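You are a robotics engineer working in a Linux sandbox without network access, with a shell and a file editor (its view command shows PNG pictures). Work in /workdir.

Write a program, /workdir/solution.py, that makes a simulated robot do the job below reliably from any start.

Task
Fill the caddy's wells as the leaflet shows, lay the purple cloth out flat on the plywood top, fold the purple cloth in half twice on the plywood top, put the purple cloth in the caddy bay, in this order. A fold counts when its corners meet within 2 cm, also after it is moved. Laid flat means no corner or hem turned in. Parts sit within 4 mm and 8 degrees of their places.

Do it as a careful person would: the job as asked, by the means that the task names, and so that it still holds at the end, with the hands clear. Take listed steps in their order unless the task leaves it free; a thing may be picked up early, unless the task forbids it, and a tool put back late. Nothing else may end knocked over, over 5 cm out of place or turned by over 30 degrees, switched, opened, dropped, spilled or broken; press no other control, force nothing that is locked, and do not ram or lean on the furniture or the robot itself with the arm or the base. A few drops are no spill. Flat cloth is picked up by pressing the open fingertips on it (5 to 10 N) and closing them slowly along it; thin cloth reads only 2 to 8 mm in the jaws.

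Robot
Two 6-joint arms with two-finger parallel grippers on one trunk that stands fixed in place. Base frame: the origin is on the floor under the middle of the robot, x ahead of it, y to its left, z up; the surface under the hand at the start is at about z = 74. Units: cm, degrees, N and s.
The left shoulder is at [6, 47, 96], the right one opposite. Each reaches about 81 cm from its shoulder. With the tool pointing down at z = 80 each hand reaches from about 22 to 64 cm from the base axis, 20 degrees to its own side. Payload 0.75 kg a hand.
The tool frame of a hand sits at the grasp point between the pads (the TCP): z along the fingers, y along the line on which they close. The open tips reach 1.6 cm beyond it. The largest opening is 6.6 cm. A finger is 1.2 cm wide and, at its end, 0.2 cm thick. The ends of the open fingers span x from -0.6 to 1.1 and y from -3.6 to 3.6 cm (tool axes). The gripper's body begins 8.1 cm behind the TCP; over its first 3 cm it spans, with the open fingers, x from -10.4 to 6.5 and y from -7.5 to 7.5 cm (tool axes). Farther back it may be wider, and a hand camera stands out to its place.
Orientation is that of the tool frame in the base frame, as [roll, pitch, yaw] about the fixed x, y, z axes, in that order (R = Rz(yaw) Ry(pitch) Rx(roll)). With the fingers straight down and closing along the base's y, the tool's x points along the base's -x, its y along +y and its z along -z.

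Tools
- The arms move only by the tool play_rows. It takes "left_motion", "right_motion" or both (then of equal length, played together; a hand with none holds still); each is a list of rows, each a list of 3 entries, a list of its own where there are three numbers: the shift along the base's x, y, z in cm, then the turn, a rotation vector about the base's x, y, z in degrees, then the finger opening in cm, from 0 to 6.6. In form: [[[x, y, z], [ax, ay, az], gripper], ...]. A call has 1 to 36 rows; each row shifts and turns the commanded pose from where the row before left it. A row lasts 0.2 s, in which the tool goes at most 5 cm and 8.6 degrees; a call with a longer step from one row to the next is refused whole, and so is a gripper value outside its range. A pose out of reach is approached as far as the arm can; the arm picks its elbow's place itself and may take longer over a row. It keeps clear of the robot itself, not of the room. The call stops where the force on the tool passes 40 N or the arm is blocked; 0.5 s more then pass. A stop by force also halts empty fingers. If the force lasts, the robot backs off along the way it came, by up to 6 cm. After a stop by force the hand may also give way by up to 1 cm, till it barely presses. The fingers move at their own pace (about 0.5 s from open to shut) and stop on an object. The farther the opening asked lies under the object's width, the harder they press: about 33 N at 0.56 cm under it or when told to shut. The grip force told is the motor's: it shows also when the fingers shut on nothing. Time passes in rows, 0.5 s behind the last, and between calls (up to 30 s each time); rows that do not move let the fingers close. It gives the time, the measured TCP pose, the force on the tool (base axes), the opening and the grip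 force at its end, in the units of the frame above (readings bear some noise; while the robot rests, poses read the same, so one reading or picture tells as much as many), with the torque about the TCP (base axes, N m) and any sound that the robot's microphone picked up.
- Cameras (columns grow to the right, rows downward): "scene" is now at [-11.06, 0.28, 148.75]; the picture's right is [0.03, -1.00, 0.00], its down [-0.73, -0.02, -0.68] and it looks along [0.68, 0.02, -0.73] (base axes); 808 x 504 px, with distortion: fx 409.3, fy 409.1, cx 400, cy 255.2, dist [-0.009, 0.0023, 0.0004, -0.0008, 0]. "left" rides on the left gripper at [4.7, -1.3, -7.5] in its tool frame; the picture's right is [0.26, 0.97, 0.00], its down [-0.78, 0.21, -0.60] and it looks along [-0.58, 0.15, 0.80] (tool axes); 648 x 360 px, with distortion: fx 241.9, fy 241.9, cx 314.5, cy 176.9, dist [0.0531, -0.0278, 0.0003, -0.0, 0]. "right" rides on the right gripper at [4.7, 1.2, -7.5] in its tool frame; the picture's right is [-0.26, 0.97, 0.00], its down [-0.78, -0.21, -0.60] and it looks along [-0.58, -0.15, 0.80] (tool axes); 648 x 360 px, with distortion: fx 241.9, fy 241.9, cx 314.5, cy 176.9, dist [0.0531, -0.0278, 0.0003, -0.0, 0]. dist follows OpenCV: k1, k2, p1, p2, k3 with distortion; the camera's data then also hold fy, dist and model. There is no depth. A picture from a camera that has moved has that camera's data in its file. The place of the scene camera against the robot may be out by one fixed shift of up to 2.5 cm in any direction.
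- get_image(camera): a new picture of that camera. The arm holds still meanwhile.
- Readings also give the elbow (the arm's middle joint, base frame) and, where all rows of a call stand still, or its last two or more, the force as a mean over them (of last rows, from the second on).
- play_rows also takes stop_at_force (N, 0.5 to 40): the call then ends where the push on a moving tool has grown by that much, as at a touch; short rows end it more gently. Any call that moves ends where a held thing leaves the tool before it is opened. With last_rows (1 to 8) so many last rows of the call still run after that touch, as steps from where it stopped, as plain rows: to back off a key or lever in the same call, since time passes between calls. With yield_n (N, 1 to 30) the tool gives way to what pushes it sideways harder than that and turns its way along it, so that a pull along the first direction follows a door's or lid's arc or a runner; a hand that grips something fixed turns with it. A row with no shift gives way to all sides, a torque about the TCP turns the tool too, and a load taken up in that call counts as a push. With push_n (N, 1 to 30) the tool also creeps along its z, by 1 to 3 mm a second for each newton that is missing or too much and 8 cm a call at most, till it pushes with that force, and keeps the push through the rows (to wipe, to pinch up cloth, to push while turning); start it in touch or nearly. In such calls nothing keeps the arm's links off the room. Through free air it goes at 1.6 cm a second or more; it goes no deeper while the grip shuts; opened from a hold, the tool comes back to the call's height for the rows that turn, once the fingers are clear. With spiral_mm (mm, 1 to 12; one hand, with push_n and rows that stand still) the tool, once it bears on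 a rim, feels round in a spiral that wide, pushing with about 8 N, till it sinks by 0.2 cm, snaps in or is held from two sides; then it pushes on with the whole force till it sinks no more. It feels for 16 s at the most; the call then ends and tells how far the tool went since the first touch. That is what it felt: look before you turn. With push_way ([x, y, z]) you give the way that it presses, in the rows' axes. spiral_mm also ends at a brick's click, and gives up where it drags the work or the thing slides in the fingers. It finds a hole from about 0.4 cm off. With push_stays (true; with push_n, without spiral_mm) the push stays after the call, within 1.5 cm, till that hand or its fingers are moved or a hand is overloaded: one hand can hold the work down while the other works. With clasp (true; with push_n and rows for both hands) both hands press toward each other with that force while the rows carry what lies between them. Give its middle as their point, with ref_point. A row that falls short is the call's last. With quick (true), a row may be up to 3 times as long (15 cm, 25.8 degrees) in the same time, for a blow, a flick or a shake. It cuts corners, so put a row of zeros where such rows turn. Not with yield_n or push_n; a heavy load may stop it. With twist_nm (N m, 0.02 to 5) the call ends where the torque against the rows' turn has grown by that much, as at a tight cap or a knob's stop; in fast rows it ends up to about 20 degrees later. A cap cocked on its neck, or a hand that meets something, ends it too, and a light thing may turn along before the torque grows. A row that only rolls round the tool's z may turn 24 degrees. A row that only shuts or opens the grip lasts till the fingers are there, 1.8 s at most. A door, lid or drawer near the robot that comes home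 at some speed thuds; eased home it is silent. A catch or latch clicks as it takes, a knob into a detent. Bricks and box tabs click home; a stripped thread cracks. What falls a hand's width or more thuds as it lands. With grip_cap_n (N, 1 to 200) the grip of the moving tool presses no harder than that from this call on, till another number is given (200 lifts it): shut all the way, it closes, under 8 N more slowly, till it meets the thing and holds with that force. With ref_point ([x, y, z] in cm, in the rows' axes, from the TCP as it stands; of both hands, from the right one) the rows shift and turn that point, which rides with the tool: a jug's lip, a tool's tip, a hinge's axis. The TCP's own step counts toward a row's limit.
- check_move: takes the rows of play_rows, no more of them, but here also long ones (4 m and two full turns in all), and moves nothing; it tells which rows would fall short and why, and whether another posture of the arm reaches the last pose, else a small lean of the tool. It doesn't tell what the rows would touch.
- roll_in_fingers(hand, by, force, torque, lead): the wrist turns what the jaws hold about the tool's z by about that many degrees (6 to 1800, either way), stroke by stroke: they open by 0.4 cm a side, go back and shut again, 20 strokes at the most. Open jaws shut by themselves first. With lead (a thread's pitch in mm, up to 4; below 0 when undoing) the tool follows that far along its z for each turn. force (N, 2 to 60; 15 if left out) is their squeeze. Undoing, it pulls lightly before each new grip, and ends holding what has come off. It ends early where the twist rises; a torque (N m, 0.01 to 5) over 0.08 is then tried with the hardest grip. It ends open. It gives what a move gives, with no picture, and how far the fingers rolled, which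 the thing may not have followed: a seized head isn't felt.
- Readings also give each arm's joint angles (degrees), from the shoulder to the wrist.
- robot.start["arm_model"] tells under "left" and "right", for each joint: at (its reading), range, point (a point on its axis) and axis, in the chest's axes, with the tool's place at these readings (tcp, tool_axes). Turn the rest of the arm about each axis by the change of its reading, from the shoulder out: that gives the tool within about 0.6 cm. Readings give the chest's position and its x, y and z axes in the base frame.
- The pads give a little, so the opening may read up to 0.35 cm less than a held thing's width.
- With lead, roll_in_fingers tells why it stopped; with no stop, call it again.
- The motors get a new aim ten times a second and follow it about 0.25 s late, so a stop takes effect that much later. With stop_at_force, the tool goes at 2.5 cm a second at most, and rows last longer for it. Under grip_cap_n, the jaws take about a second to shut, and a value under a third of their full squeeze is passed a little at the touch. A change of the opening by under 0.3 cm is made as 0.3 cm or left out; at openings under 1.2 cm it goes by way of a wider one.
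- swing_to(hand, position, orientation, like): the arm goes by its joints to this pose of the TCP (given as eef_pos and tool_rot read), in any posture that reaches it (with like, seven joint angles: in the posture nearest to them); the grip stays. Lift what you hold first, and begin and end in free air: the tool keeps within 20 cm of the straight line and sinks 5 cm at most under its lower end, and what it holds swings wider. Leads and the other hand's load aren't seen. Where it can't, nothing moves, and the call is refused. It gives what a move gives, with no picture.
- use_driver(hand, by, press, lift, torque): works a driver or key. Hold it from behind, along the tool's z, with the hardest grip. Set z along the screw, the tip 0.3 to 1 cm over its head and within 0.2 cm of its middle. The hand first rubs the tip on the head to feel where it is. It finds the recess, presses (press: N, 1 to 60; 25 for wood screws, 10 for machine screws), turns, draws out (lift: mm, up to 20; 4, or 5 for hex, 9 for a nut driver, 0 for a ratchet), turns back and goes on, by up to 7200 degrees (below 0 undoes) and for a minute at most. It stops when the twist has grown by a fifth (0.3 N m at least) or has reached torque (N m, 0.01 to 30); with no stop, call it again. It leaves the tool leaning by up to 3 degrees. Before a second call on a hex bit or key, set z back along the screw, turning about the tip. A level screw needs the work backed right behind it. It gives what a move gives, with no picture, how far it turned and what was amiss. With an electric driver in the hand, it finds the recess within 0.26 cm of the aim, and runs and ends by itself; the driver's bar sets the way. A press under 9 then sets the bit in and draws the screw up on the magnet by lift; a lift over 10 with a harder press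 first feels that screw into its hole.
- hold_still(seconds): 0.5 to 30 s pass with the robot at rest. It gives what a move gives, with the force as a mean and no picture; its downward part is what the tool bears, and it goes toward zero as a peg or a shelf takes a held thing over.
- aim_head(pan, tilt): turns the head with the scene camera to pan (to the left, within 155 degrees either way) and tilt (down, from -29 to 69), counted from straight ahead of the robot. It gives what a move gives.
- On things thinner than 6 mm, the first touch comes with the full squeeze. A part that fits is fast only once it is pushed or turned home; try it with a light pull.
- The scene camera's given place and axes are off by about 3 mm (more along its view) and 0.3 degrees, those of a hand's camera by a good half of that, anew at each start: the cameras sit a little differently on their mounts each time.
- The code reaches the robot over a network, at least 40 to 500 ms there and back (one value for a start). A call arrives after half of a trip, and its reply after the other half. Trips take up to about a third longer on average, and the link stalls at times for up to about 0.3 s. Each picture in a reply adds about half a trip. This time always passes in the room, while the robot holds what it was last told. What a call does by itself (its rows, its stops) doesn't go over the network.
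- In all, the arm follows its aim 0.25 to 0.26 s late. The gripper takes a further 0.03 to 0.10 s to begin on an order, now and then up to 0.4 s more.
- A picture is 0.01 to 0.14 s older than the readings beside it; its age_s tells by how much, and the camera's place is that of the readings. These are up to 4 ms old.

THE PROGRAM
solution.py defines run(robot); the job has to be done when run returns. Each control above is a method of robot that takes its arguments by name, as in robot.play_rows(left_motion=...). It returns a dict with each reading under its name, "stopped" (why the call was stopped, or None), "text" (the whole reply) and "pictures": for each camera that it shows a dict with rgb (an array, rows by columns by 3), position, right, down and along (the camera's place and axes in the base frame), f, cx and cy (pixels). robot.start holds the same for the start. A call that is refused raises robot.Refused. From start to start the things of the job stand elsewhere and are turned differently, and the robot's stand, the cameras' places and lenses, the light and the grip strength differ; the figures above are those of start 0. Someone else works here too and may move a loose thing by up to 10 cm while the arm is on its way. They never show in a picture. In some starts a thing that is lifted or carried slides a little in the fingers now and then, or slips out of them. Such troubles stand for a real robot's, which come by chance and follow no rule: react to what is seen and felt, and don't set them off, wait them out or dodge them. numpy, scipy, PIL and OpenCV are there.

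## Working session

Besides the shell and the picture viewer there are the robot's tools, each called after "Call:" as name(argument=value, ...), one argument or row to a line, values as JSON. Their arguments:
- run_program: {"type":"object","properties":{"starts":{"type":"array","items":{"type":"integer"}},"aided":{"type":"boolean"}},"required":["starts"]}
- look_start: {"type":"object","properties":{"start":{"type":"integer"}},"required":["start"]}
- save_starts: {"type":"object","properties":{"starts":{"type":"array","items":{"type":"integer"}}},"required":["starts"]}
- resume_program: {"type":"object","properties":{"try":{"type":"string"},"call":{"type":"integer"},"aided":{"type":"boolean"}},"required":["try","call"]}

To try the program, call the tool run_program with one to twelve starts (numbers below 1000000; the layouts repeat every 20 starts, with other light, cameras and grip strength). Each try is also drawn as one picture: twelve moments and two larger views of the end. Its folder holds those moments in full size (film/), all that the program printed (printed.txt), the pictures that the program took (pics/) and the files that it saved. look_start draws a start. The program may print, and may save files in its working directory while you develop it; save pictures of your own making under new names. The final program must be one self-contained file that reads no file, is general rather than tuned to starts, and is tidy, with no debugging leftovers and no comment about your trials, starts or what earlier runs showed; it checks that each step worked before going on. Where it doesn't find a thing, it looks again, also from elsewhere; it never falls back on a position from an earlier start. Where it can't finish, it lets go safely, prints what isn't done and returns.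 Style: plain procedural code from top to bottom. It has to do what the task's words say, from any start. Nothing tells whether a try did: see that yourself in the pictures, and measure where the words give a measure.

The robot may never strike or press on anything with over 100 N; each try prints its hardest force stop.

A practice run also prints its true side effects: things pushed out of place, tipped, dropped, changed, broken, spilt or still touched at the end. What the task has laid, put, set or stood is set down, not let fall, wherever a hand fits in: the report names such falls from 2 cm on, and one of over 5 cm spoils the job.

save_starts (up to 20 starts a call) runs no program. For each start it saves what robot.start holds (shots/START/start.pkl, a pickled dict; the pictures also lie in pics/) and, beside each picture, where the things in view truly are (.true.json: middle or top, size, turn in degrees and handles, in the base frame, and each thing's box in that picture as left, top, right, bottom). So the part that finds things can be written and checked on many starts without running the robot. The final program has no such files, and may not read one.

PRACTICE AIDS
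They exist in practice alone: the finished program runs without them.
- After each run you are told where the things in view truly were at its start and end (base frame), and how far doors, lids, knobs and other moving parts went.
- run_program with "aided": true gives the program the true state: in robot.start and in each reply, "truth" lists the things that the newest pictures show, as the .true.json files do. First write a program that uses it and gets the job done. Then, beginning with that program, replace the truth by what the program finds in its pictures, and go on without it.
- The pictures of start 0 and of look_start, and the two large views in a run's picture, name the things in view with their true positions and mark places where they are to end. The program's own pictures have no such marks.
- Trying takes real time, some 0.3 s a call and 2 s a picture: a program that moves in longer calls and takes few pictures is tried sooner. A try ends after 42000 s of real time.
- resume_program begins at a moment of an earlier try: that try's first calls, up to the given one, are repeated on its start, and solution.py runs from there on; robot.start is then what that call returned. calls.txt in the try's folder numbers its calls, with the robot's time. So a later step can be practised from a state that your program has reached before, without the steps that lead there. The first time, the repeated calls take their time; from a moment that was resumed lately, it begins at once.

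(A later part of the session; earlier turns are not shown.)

View /workdir/tmp/a.png

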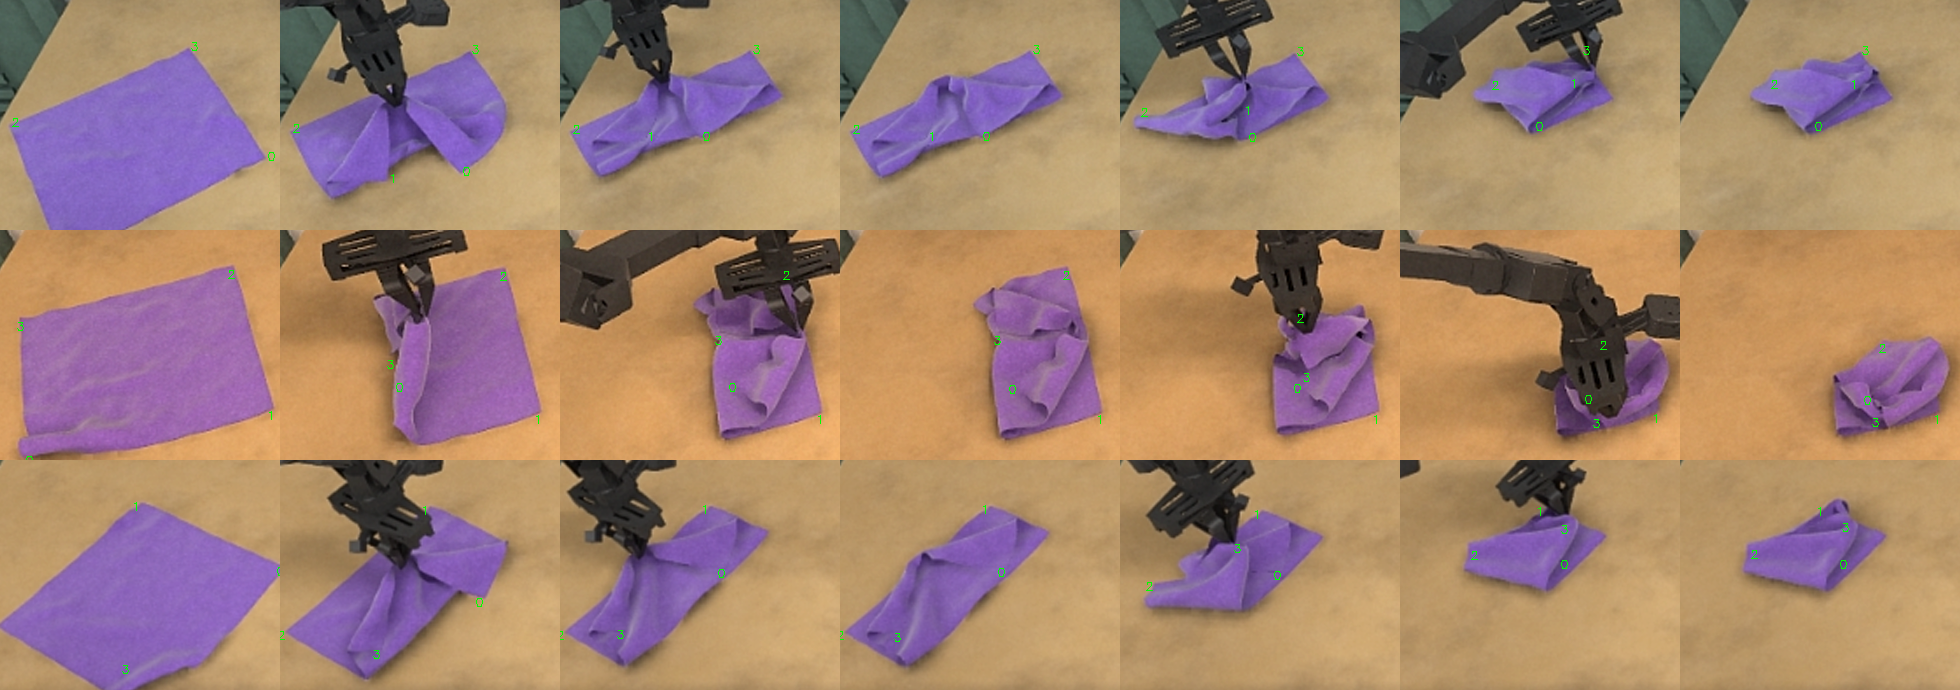

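```bash
cd /workdir; ls; wc -l src/* exp_c5.py
```

```text
__pycache__
cv.py
dev0.py
exp_c1.py
exp_c2.py
exp_c3.py
exp_c4.py
exp_c5.py
exp_cal.py
exp_fine.py
fake.py
lib0.py
mk.sh
mont.py
pics
pv.py
runlib.py
runs
sc.py
shots
sm.py
solution.py
src
start0
t1.py
t10.py
t2.py
t3.py
t4.py
t5.py
t6.py
t7.py
t8.py
t9.py
tcal.py
tmp
tv.py
    1 src/ORDER
  169 src/base.py
  157 src/caddy.py
   68 src/calib.py
  139 src/camera.py
  114 src/clothsee.py
   44 src/dev.py
  117 src/items.py
  164 src/motion.py
  313 exp_c5.py
 1286 total
```

```bash
cd /workdir; cat src/base.py src/camera.py src/motion.py
```

```text
import math

import cv2
import numpy as np
from scipy import ndimage
from scipy.optimize import least_squares
from scipy.spatial.transform import Rotation

# ---------------------------------------------------------------- geometry

TOOL_DOWN = np.diag([-1.0, 1.0, -1.0])
MIRROR = np.diag([1.0, -1.0, 1.0])
UP = np.array([0.0, 0.0, 1.0])


def rot_x(deg):
    c, s = math.cos(math.radians(deg)), math.sin(math.radians(deg))
    return np.array([[1, 0, 0], [0, c, -s], [0, s, c]])


def rot_y(deg):
    c, s = math.cos(math.radians(deg)), math.sin(math.radians(deg))
    return np.array([[c, 0, s], [0, 1, 0], [-s, 0, c]])


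def rot_z(deg):
    c, s = math.cos(math.radians(deg)), math.sin(math.radians(deg))
    return np.array([[c, -s, 0], [s, c, 0], [0, 0, 1]])


def rot_vec(deg):
    """Rotation matrix of a rotation vector given in degrees."""
    return cv2.Rodrigues(np.radians(np.asarray(deg, float)))[0]


def vec_rot(matrix):
    """Rotation vector, in degrees, of a rotation matrix."""
    return Rotation.from_matrix(matrix).as_rotvec(degrees=True)


def tool_rot(azimuth, tilt=0.0):
    """Tool orientation: fingers down, leaning by tilt toward azimuth, closing across it."""
    return rot_z(azimuth) @ rot_y(-tilt) @ TOOL_DOWN


def wrap(deg, period=360.0):
    return (deg + period / 2) % period - period / 2


def heading(vector):
    return math.degrees(math.atan2(vector[1], vector[0]))


def direction(deg):
    return np.array([math.cos(math.radians(deg)), math.sin(math.radians(deg))])


def unit(vector):
    vector = np.asarray(vector, float)
    return vector / max(np.linalg.norm(vector), 1e-9)


def at_height(xy, z):
    return np.array([xy[0], xy[1], z], float)


# -------------------------------------------------------------- kinematics

SHOULDER = {"left": np.array([6.0, 47.0, 96.0]), "right": np.array([6.0, -47.0, 96.0])}
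UPPER_ARM, FOREARM, HAND_LENGTH, ELBOW_OFFSET = 30.594, 30.0, 20.0, 11.31
JOINT_LOW = np.array([-100.0, -70.0, 33.0, -115.0, 14.0, -168.0])
JOINT_HIGH = np.array([100.0, 66.0, 165.0, 115.0, 120.0, 168.0])
TOOL_IN_WRIST = np.array([[0.0, 0.0, 1.0], [0.0, 1.0, 0.0], [-1.0, 0.0, 0.0]])


def arm_points(hand, q):
    """Elbow, wrist, TCP and tool orientation for the six joint angles."""
    waist = rot_z(q[0])
    elbow = waist @ rot_y(q[1] + ELBOW_OFFSET)[:, 2] * UPPER_ARM
    forearm = waist @ rot_y(q[1] + q[2] - 90)
    wrist = elbow + forearm[:, 0] * FOREARM
    rot = forearm @ rot_x(q[3]) @ rot_y(q[4]) @ rot_x(q[5]) @ TOOL_IN_WRIST
    points = np.array([elbow, wrist, wrist + rot[:, 2] * HAND_LENGTH])
    if hand == "left":
        points, rot = points @ MIRROR, MIRROR @ rot @ MIRROR
    return points + SHOULDER[hand], rot


def forward(hand, q):
    points, rot = arm_points(hand, q)
    return points[2], rot


def inverse(hand, pos, rot):
    """Joint angles of the elbow-up, wrist-bent-down posture; out of reach, the arm comes out straight."""
    wrist = pos - rot[:, 2] * HAND_LENGTH - SHOULDER[hand]
    if hand == "left":
        wrist, rot = MIRROR @ wrist, MIRROR @ rot @ MIRROR
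    reach = math.sqrt(wrist @ wrist)
    waist = heading(wrist)
    rise = math.degrees(math.asin(wrist[2] / reach))
    reach = min(max(reach, 2.0), UPPER_ARM + FOREARM - 1e-6)
    at_shoulder = math.degrees(math.acos((UPPER_ARM ** 2 + reach ** 2 - FOREARM ** 2) / (2 * UPPER_ARM * reach)))
    at_wrist = math.degrees(math.acos((FOREARM ** 2 + reach ** 2 - UPPER_ARM ** 2) / (2 * FOREARM * reach)))
    shoulder = 90 - rise - at_shoulder - ELBOW_OFFSET
    dip = at_wrist - rise
    m = (rot_z(waist) @ rot_y(dip)).T @ rot @ TOOL_IN_WRIST.T
    return np.array([waist, shoulder, dip + 90 - shoulder,
                     math.degrees(math.atan2(m[1, 0], -m[2, 0])),
                     math.degrees(math.acos(min(1.0, max(-1.0, m[0, 0])))),
                     math.degrees(math.atan2(m[0, 1], m[0, 2]))])


def reading(reply, hand):
    """TCP position and orientation as the motors read them."""
    rot = Rotation.from_euler("xyz", reply[hand + "_tool_rot"], degrees=True).as_matrix()
    return np.array(reply[hand + "_eef_pos"], float), rot


def joint_margin(q):
    """Degrees left to the nearest bound of the joints' comfortable range."""
    return float(min(np.min(q - JOINT_LOW), np.min(JOINT_HIGH - q)))


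# An arm's errors: six joint zeros, shift and lean of its foot, three link lengths, shift and turn of its camera.
ERROR_SPREAD = np.array([0.9, 0.5, 0.5, 2.5, 2.5, 2.5, 1.5, 1.5, 0.5, 0.35, 0.35,
                         0.15, 0.15, 0.12, 0.1, 0.1, 0.1, 0.15, 0.15, 0.15])


def true_pose(hand, errors, q):
    """Where the tool truly is when the motors read the joint angles q."""
    (elbow, wrist, tcp), rot = arm_points(hand, q + errors[:6])
    foot = SHOULDER[hand]
    tcp = tcp + errors[11] * (elbow - foot) / UPPER_ARM + errors[12] * (wrist - elbow) / FOREARM + errors[13] * rot[:, 2]
    lean = rot_x(errors[9]) @ rot_y(errors[10])
    return foot + lean @ (tcp - foot) + errors[6:9], lean @ rot


def joints_for(hand, errors, pos, rot):
    """The joint readings at which the tool truly has this pose."""
    lean = rot_x(errors[9]) @ rot_y(errors[10])
    rot = lean.T @ rot
    pos = SHOULDER[hand] + lean.T @ (pos - errors[6:9] - SHOULDER[hand]) - errors[13] * rot[:, 2]
    (elbow, wrist, _), _ = arm_points(hand, inverse(hand, pos, rot))
    pos = pos - errors[11] * (elbow - SHOULDER[hand]) / UPPER_ARM - errors[12] * (wrist - elbow) / FOREARM
    return inverse(hand, pos, rot) - errors[:6]


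def true_camera(hand, errors, q, mount):
    """True place and axes of the hand's camera."""
    pos, rot = true_pose(hand, errors, q)
    return pos + rot @ (mount[0] + errors[14:17]), mount[1] @ (rot @ rot_vec(errors[17:20])).T


def fit_errors(hand, errors, mount, sightings):
    """The arm's errors that best explain where its camera was found to be."""
    def misses(values):
        parts = [values / ERROR_SPREAD]
        for q, pos, axes, weight in sightings:
            cam_pos, cam_axes = true_camera(hand, values, q, mount)
            turn = np.degrees(cv2.Rodrigues(cam_axes.T @ axes)[0].ravel())
            parts.append(weight @ np.r_[cam_pos - pos, turn])
        return np.concatenate(parts)

    for _ in range(3):
        now = misses(errors)
        slopes = np.stack([(misses(errors + 1e-4 * e) - now) / 1e-4 for e in np.eye(len(errors))], 1)
        errors = errors - np.linalg.lstsq(slopes, now, rcond=None)[0]
    return errors, np.linalg.norm(misses(errors)[len(errors):].reshape(-1, 6), axis=1)


# ----------------------------------------------------------------- cameras

def camera_of(picture):
    """The picture with its camera's place and axes as arrays."""
    axes = np.array([picture["right"], picture["down"], picture["along"]], float)
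    u, _, vt = np.linalg.svd(axes)
    return {"rgb": picture["rgb"], "pos": np.array(picture["position"], float), "axes": u @ vt,
            "f": np.array([picture["f"], picture.get("fy", picture["f"])], float),
            "centre": np.array([picture["cx"], picture["cy"]], float),
            "dist": np.array(picture.get("dist", np.zeros(5)), float)}


def distort(cam, x, y):
    k1, k2, p1, p2, k3 = cam["dist"]
    r2 = np.minimum(x * x + y * y, 2.6)
    gain = 1 + r2 * (k1 + r2 * (k2 + r2 * k3))
    return (x * gain + 2 * p1 * x * y + p2 * (r2 + 2 * x * x),
            y * gain + p1 * (r2 + 2 * y * y) + 2 * p2 * x * y)


def project(cam, points):
    local = (np.asarray(points, float) - cam["pos"]) @ cam["axes"].T
    depth = np.maximum(local[..., 2], 0.3)
    return np.stack(distort(cam, local[..., 0] / depth, local[..., 1] / depth), -1) * cam["f"] + cam["centre"]


def rays(cam, pixels):
    seen = (np.asarray(pixels, float) - cam["centre"]) / cam["f"]
    x, y = seen[..., 0], seen[..., 1]
    for _ in range(8):
        dx, dy = distort(cam, x, y)
        x, y = x + seen[..., 0] - dx, y + seen[..., 1] - dy
    return np.stack([x, y, np.ones_like(x)], -1) @ cam["axes"]


def on_plane(cam, pixels, z):
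    """Where the pixels' rays meet the level plane at height z."""
    way = rays(cam, pixels)
    return cam["pos"] + way * ((z - cam["pos"][2]) / np.minimum(way[..., 2], -1e-3))[..., None]


def sample(image, pixels):
    pixels = np.asarray(pixels, np.float32)
    flat = pixels.reshape(-1, 2)
    padded = np.zeros((-(-len(flat) // 1024) * 1024, 2), np.float32)
    padded[:len(flat)] = flat
    values = cv2.remap(image, padded.reshape(-1, 1024, 2), None, cv2.INTER_LINEAR, borderMode=cv2.BORDER_REPLICATE)
    return values.reshape((-1,) + image.shape[2:])[:len(flat)].reshape(pixels.shape[:-1] + image.shape[2:])


def in_picture(cam, pixels, margin=2):
    rows, cols = cam["rgb"].shape[:2]
    u, v = pixels[..., 0], pixels[..., 1]
    return (u >= margin) & (u <= cols - 1 - margin) & (v >= margin) & (v <= rows - 1 - margin)


def moved(cam, change):
    """The camera shifted (cm) and turned about its own place (degrees)."""
    return dict(cam, pos=cam["pos"] + change[:3], axes=cam["axes"] @ rot_vec(change[3:]).T)


FINGER_SHAPES = ([(0.0, -0.2, 1.75), (1.3, -0.2, 1.75), (0.0, 0.3, 1.75), (1.3, 0.3, 1.75), (2.5, 0.2, -4.0),
                  (2.5, 2.2, -4.0), (-0.5, -0.1, -4.0), (-0.5, 2.2, -4.0)],
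                 [(2.5, 0.2, -3.9), (2.5, 2.6, -3.9), (-0.5, -0.1, -3.9), (-0.5, 2.6, -3.9), (3.1, 0.2, -4.9),
                  (3.1, 2.8, -4.9), (2.9, 0.2, -6.3), (2.9, 2.8, -6.3), (-1.5, -0.1, -7.5), (-1.5, 2.8, -7.5)])


def blot(mask, cam, corners, grow=0):
    """Mark in mask what the convex body with these corners covers."""
    corners = np.asarray(corners, float)
    depth = (corners - cam["pos"]) @ cam["axes"][2]
    if depth.max() < 0.3:
        return
    hull = cv2.convexHull(np.clip(project(cam, corners), -3000, 3000).round().astype(np.int32))
    cv2.fillConvexPoly(mask, hull, 1)
    if grow:
        cv2.polylines(mask, [hull], True, 1, 2 * grow)


def finger_mask(cam, pos, rot, opening):
    mask = np.zeros(cam["rgb"].shape[:2], np.uint8)
    for side in (-1, 1):
        for shape in FINGER_SHAPES:
            corners = (np.array(shape) + [0, opening / 2, 0]) * [1, side, 1]
            blot(mask, cam, pos + corners @ rot.T, 3)
    return mask


def visible(cam, pixels):
    """Which pixels lie in the picture and are not hidden."""
    seen = in_picture(cam, pixels, 3)
    if "hidden" in cam:
        u, v = np.where(seen[..., None], pixels, 0).round().astype(int).T
        seen &= cam["hidden"][v, u].T == 0
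    return seen


def edge_pixels(cam, edges):
    """Pixels of model edge points, and their normals in the picture."""
    pixels = project(cam, edges[:, :3])
    along = project(cam, edges[:, :3] + 0.02 * edges[:, 3:6]) - pixels
    normal = np.stack([along[:, 1], -along[:, 0]], 1) / np.maximum(np.linalg.norm(along, axis=1), 1e-9)[:, None]
    outward = project(cam, edges[:, :3] + 0.02 * edges[:, 6:9]) - pixels
    return pixels, normal * np.sign(np.sum(normal * outward, 1))[:, None]


def profiles(image, pixels, normals, reach):
    """The image's values across each edge point, in half-pixel steps, averaged a little along the edge."""
    steps = np.arange(-reach - 1, reach + 1.01, 0.5)
    line = pixels[:, None] + normals[:, None] * steps[:, None]
    side = normals[:, None, ::-1] * [1, -1]
    return steps[2:-2], sum(sample(image, line + k * side) for k in (-1, 0, 1)) / 3


def best_peak(steps, strength):
    """Place and height of the strongest inner peak of each row, nearer peaks preferred."""
    inner = strength[:, 1:-1]
    peaks = np.where((inner >= strength[:, :-2]) & (inner >= strength[:, 2:]), inner, 0)
    best = np.argmax(peaks * (1 - 0.5 * (steps[1:-1] / steps[-1]) ** 2), 1)
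    rows = np.arange(len(best))
    before, top, after = strength[rows, best], strength[rows, best + 1], strength[rows, best + 2]
    fine = np.clip(0.5 * (after - before) / np.maximum(2 * top - before - after, 1e-6), -0.5, 0.5)
    return steps[best + 1] + 0.5 * fine, peaks[rows, best]


def solve_edges(pixels_of, values, goal, normals, weights, information, middle, scale):
    """Robust Gauss-Newton: bring the model's pixels onto the found edges, under a Gaussian prior."""
    for _ in range(3):
        now = pixels_of(values)
        miss = np.sum((goal - now) * normals, 1)
        slopes = np.stack([np.sum((pixels_of(values + 1e-3 * e) - now) * normals, 1) / 1e-3
                           for e in np.eye(len(values))], 1)
        trust = weights / (1 + (miss / scale) ** 2) ** 2
        gained = slopes.T @ (slopes * trust[:, None])
        values = values + np.linalg.solve(gained + information,
                                          slopes.T @ (trust * miss) + information @ (middle - values))
    return values, gained, miss


# ------------------------------------------------------------------ moving

HANDS = ("left", "right")
PARK = {"left": np.array([28.0, 58.0, 106.0]), "right": np.array([28.0, -62.0, 106.0])}
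FULL_OPEN, LONGEST_REACH = 6.6, 59.6
TIP = np.array([0.65, 0.0, 1.55])


def take_readings(job, reply):
    for hand in HANDS:
        pos, rot = reading(reply, hand)
        job[hand].update(read=(pos, rot), q=inverse(hand, pos, rot), opening=reply[hand + "_opening"],
                         force=np.array(reply[hand + "_contact_force"], float))
    job["time"] = reply["t"]


def new_job(robot):
    job = {"robot": robot, "table": 74.0}
    for hand in HANDS:
        pos, rot = reading(robot.start, hand)
        cam = camera_of(robot.start["pictures"][hand])
        job[hand] = {"aim": (pos, rot), "grip": FULL_OPEN, "errors": np.zeros(len(ERROR_SPREAD)), "sightings": [],
                     "mount": (rot.T @ (cam["pos"] - pos), cam["axes"] @ rot)}
    take_readings(job, robot.start)
    return job


def tool_pose(job, hand):
    return true_pose(hand, job[hand]["errors"], job[hand]["q"])


def aimed_pose(job, hand):
    return true_pose(hand, job[hand]["errors"], inverse(hand, *job[hand]["aim"]))


def joints_at(job, hand, pos, rot):
    return joints_for(hand, job[hand]["errors"], np.asarray(pos, float), rot)


def play_together(job, motions, **options):
    """Play rows on one or both hands and keep track of the commanded poses. Gives why it stopped early, or None."""
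    for first in range(0, len(next(iter(motions.values()))), 36):
        chunks = {hand: rows[first:first + 36] for hand, rows in motions.items()}
        reply = job["robot"].play_rows(**options, **{
            hand + "_motion": [[[float(v) for v in shift], [float(v) for v in turn], float(grip)]
                               for shift, turn, grip in rows] for hand, rows in chunks.items()})
        take_readings(job, reply)
        job["text"] = reply["text"]
        stopped = reply["stopped"] or ("out of reach" if "out of reach" in reply["text"] else None)
        for hand, rows in chunks.items():
            arm = job[hand]
            pos, rot = arm["aim"]
            for shift, turn, _ in rows:
                pos, rot = pos + shift, rot_vec(turn) @ rot
            astray = np.linalg.norm(pos - arm["read"][0]) > 6.0
            arm.update(aim=arm["read"] if stopped or astray or "push_n" in options else (pos, rot), grip=rows[-1][2])
            if astray and not stopped and "push_n" not in options: note("ASTRAY", hand, pos, arm["read"][0])  # DEV
        if stopped:
            note("STOPPED", list(motions), stopped, [(tool_pose(job, h)[0].round(1), job[h]["force"]) for h in motions])
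            return stopped
    return None


def play(job, hand, rows, **options):
    return play_together(job, {hand: rows}, **options)


def still_rows(grip, count):
    return [(np.zeros(3), np.zeros(3), grip)] * count


def leg_poses(hand, start_q, goal_q, count):
    """Poses along a straight line of the TCP, the tool turning as the joints would, kept within the arm's reach."""
    start, goal = forward(hand, start_q)[0], forward(hand, goal_q)[0]
    poses = []
    for share in np.arange(1, count + 1) / count:
        rot = forward(hand, start_q + (goal_q - start_q) * share)[1]
        pos = start + (goal - start) * share
        wrist = pos - rot[:, 2] * HAND_LENGTH - SHOULDER[hand]
        poses.append((pos - unit(wrist) * max(0.0, np.linalg.norm(wrist) - LONGEST_REACH), rot))
    return poses


def leg_rows(hand, aim, goal_q, count, grip):
    poses = [aim] + leg_poses(hand, inverse(hand, *aim), goal_q, count)
    return [(b[0] - a[0], vec_rot(b[1] @ a[1].T), grip) for a, b in zip(poses, poses[1:])], poses[-1]


def move_together(job, paths, grips=None, step=4.0, turn=7.5, rest=0, **options):
    """Take one or both tools through lists of true poses, leg by leg, with at most step cm and turn degrees a row."""
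    grips = {hand: job[hand]["grip"] for hand in paths} | (grips or {})
    aims = {hand: job[hand]["aim"] for hand in paths}
    motions = {hand: [] for hand in paths}
    for goals in zip(*paths.values()):
        joints = {hand: joints_at(job, hand, *goal) for hand, goal in zip(paths, goals)}
        count = 1
        while True:
            legs = {hand: leg_rows(hand, aims[hand], joints[hand], count, grips[hand]) for hand in paths}
            excess = max(max(np.linalg.norm(shift) / step, np.linalg.norm(swing) / turn)
                         for rows, _ in legs.values() for shift, swing, _ in rows)
            if excess <= 1.0 or count > 200:
                break
            count = max(count + 1, int(count * excess))
        for hand, (rows, aim) in legs.items():
            motions[hand] += rows
            aims[hand] = aim
    return play_together(job, {hand: rows + still_rows(grips[hand], rest) for hand, rows in motions.items()}, **options)


def move(job, hand, poses, grip=None, **options):
    return move_together(job, {hand: poses}, None if grip is None else {hand: grip}, **options)


def set_grip(job, hand, grip, rows=2, **options):
    return play(job, hand, still_rows(grip, rows), **options)


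def leaning(job, hand, pos, azimuth):
    """A pose at pos whose fingers point down, or lean outward as little as the arm's reach allows."""
    outward = at_height(unit(pos[:2] - SHOULDER[hand][:2]), 0)
    best = (-np.inf, None)
    for lean in list(range(0, 80, 4)) + [-8, -16]:
        rot = rot_vec(np.cross(outward, UP) * lean) @ tool_rot(azimuth)
        margin = joint_margin(joints_at(job, hand, pos, rot))
        if margin > 1:
            return pos, rot
        best = max(best, (margin, lean, rot), key=lambda choice: choice[0])
    return pos, best[2]


def park(job, hand):
    pos, rot = aimed_pose(job, hand)
    rise = [(at_height(pos, 92.0), rot)] if pos[2] < 91 else []
    move(job, hand, rise + [(PARK[hand], tool_rot(0))], step=4.8, turn=8.0)


def hand_look(job, hand):
    """A new picture from the hand's camera, placed by what is known of the arm's errors."""
    arm = job[hand]
    cam = camera_of(job["robot"].get_image(camera=hand)["pictures"][hand])
    rot = cam["axes"].T @ arm["mount"][1]
    pos = cam["pos"] - rot @ arm["mount"][0]
    arm.update(read=(pos, rot), q=inverse(hand, pos, rot))
    cam.update(hidden=finger_mask(cam, pos, rot, arm["opening"]), q=arm["q"], hand=hand)
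    return placed_camera(job, cam)


def placed_camera(job, cam):
    arm = job[cam["hand"]]
    pos, axes = true_camera(cam["hand"], arm["errors"], cam["q"], arm["mount"])
    return dict(cam, pos=pos, axes=axes)


def scene_look(job):
    cam = camera_of(job["robot"].get_image(camera="scene")["pictures"]["scene"])
    return moved(cam, job.get("scene_error", np.zeros(6)))


def viewing_pose(job, hand, target, distance, rot):
    """The tool pose at which the hand's camera sees target clear of the fingers."""
    eye = job[hand]["mount"][0]
    return np.asarray(target, float) - rot @ (unit([-0.3, -0.08 * eye[1], 0.95]) * distance + eye), rot
```

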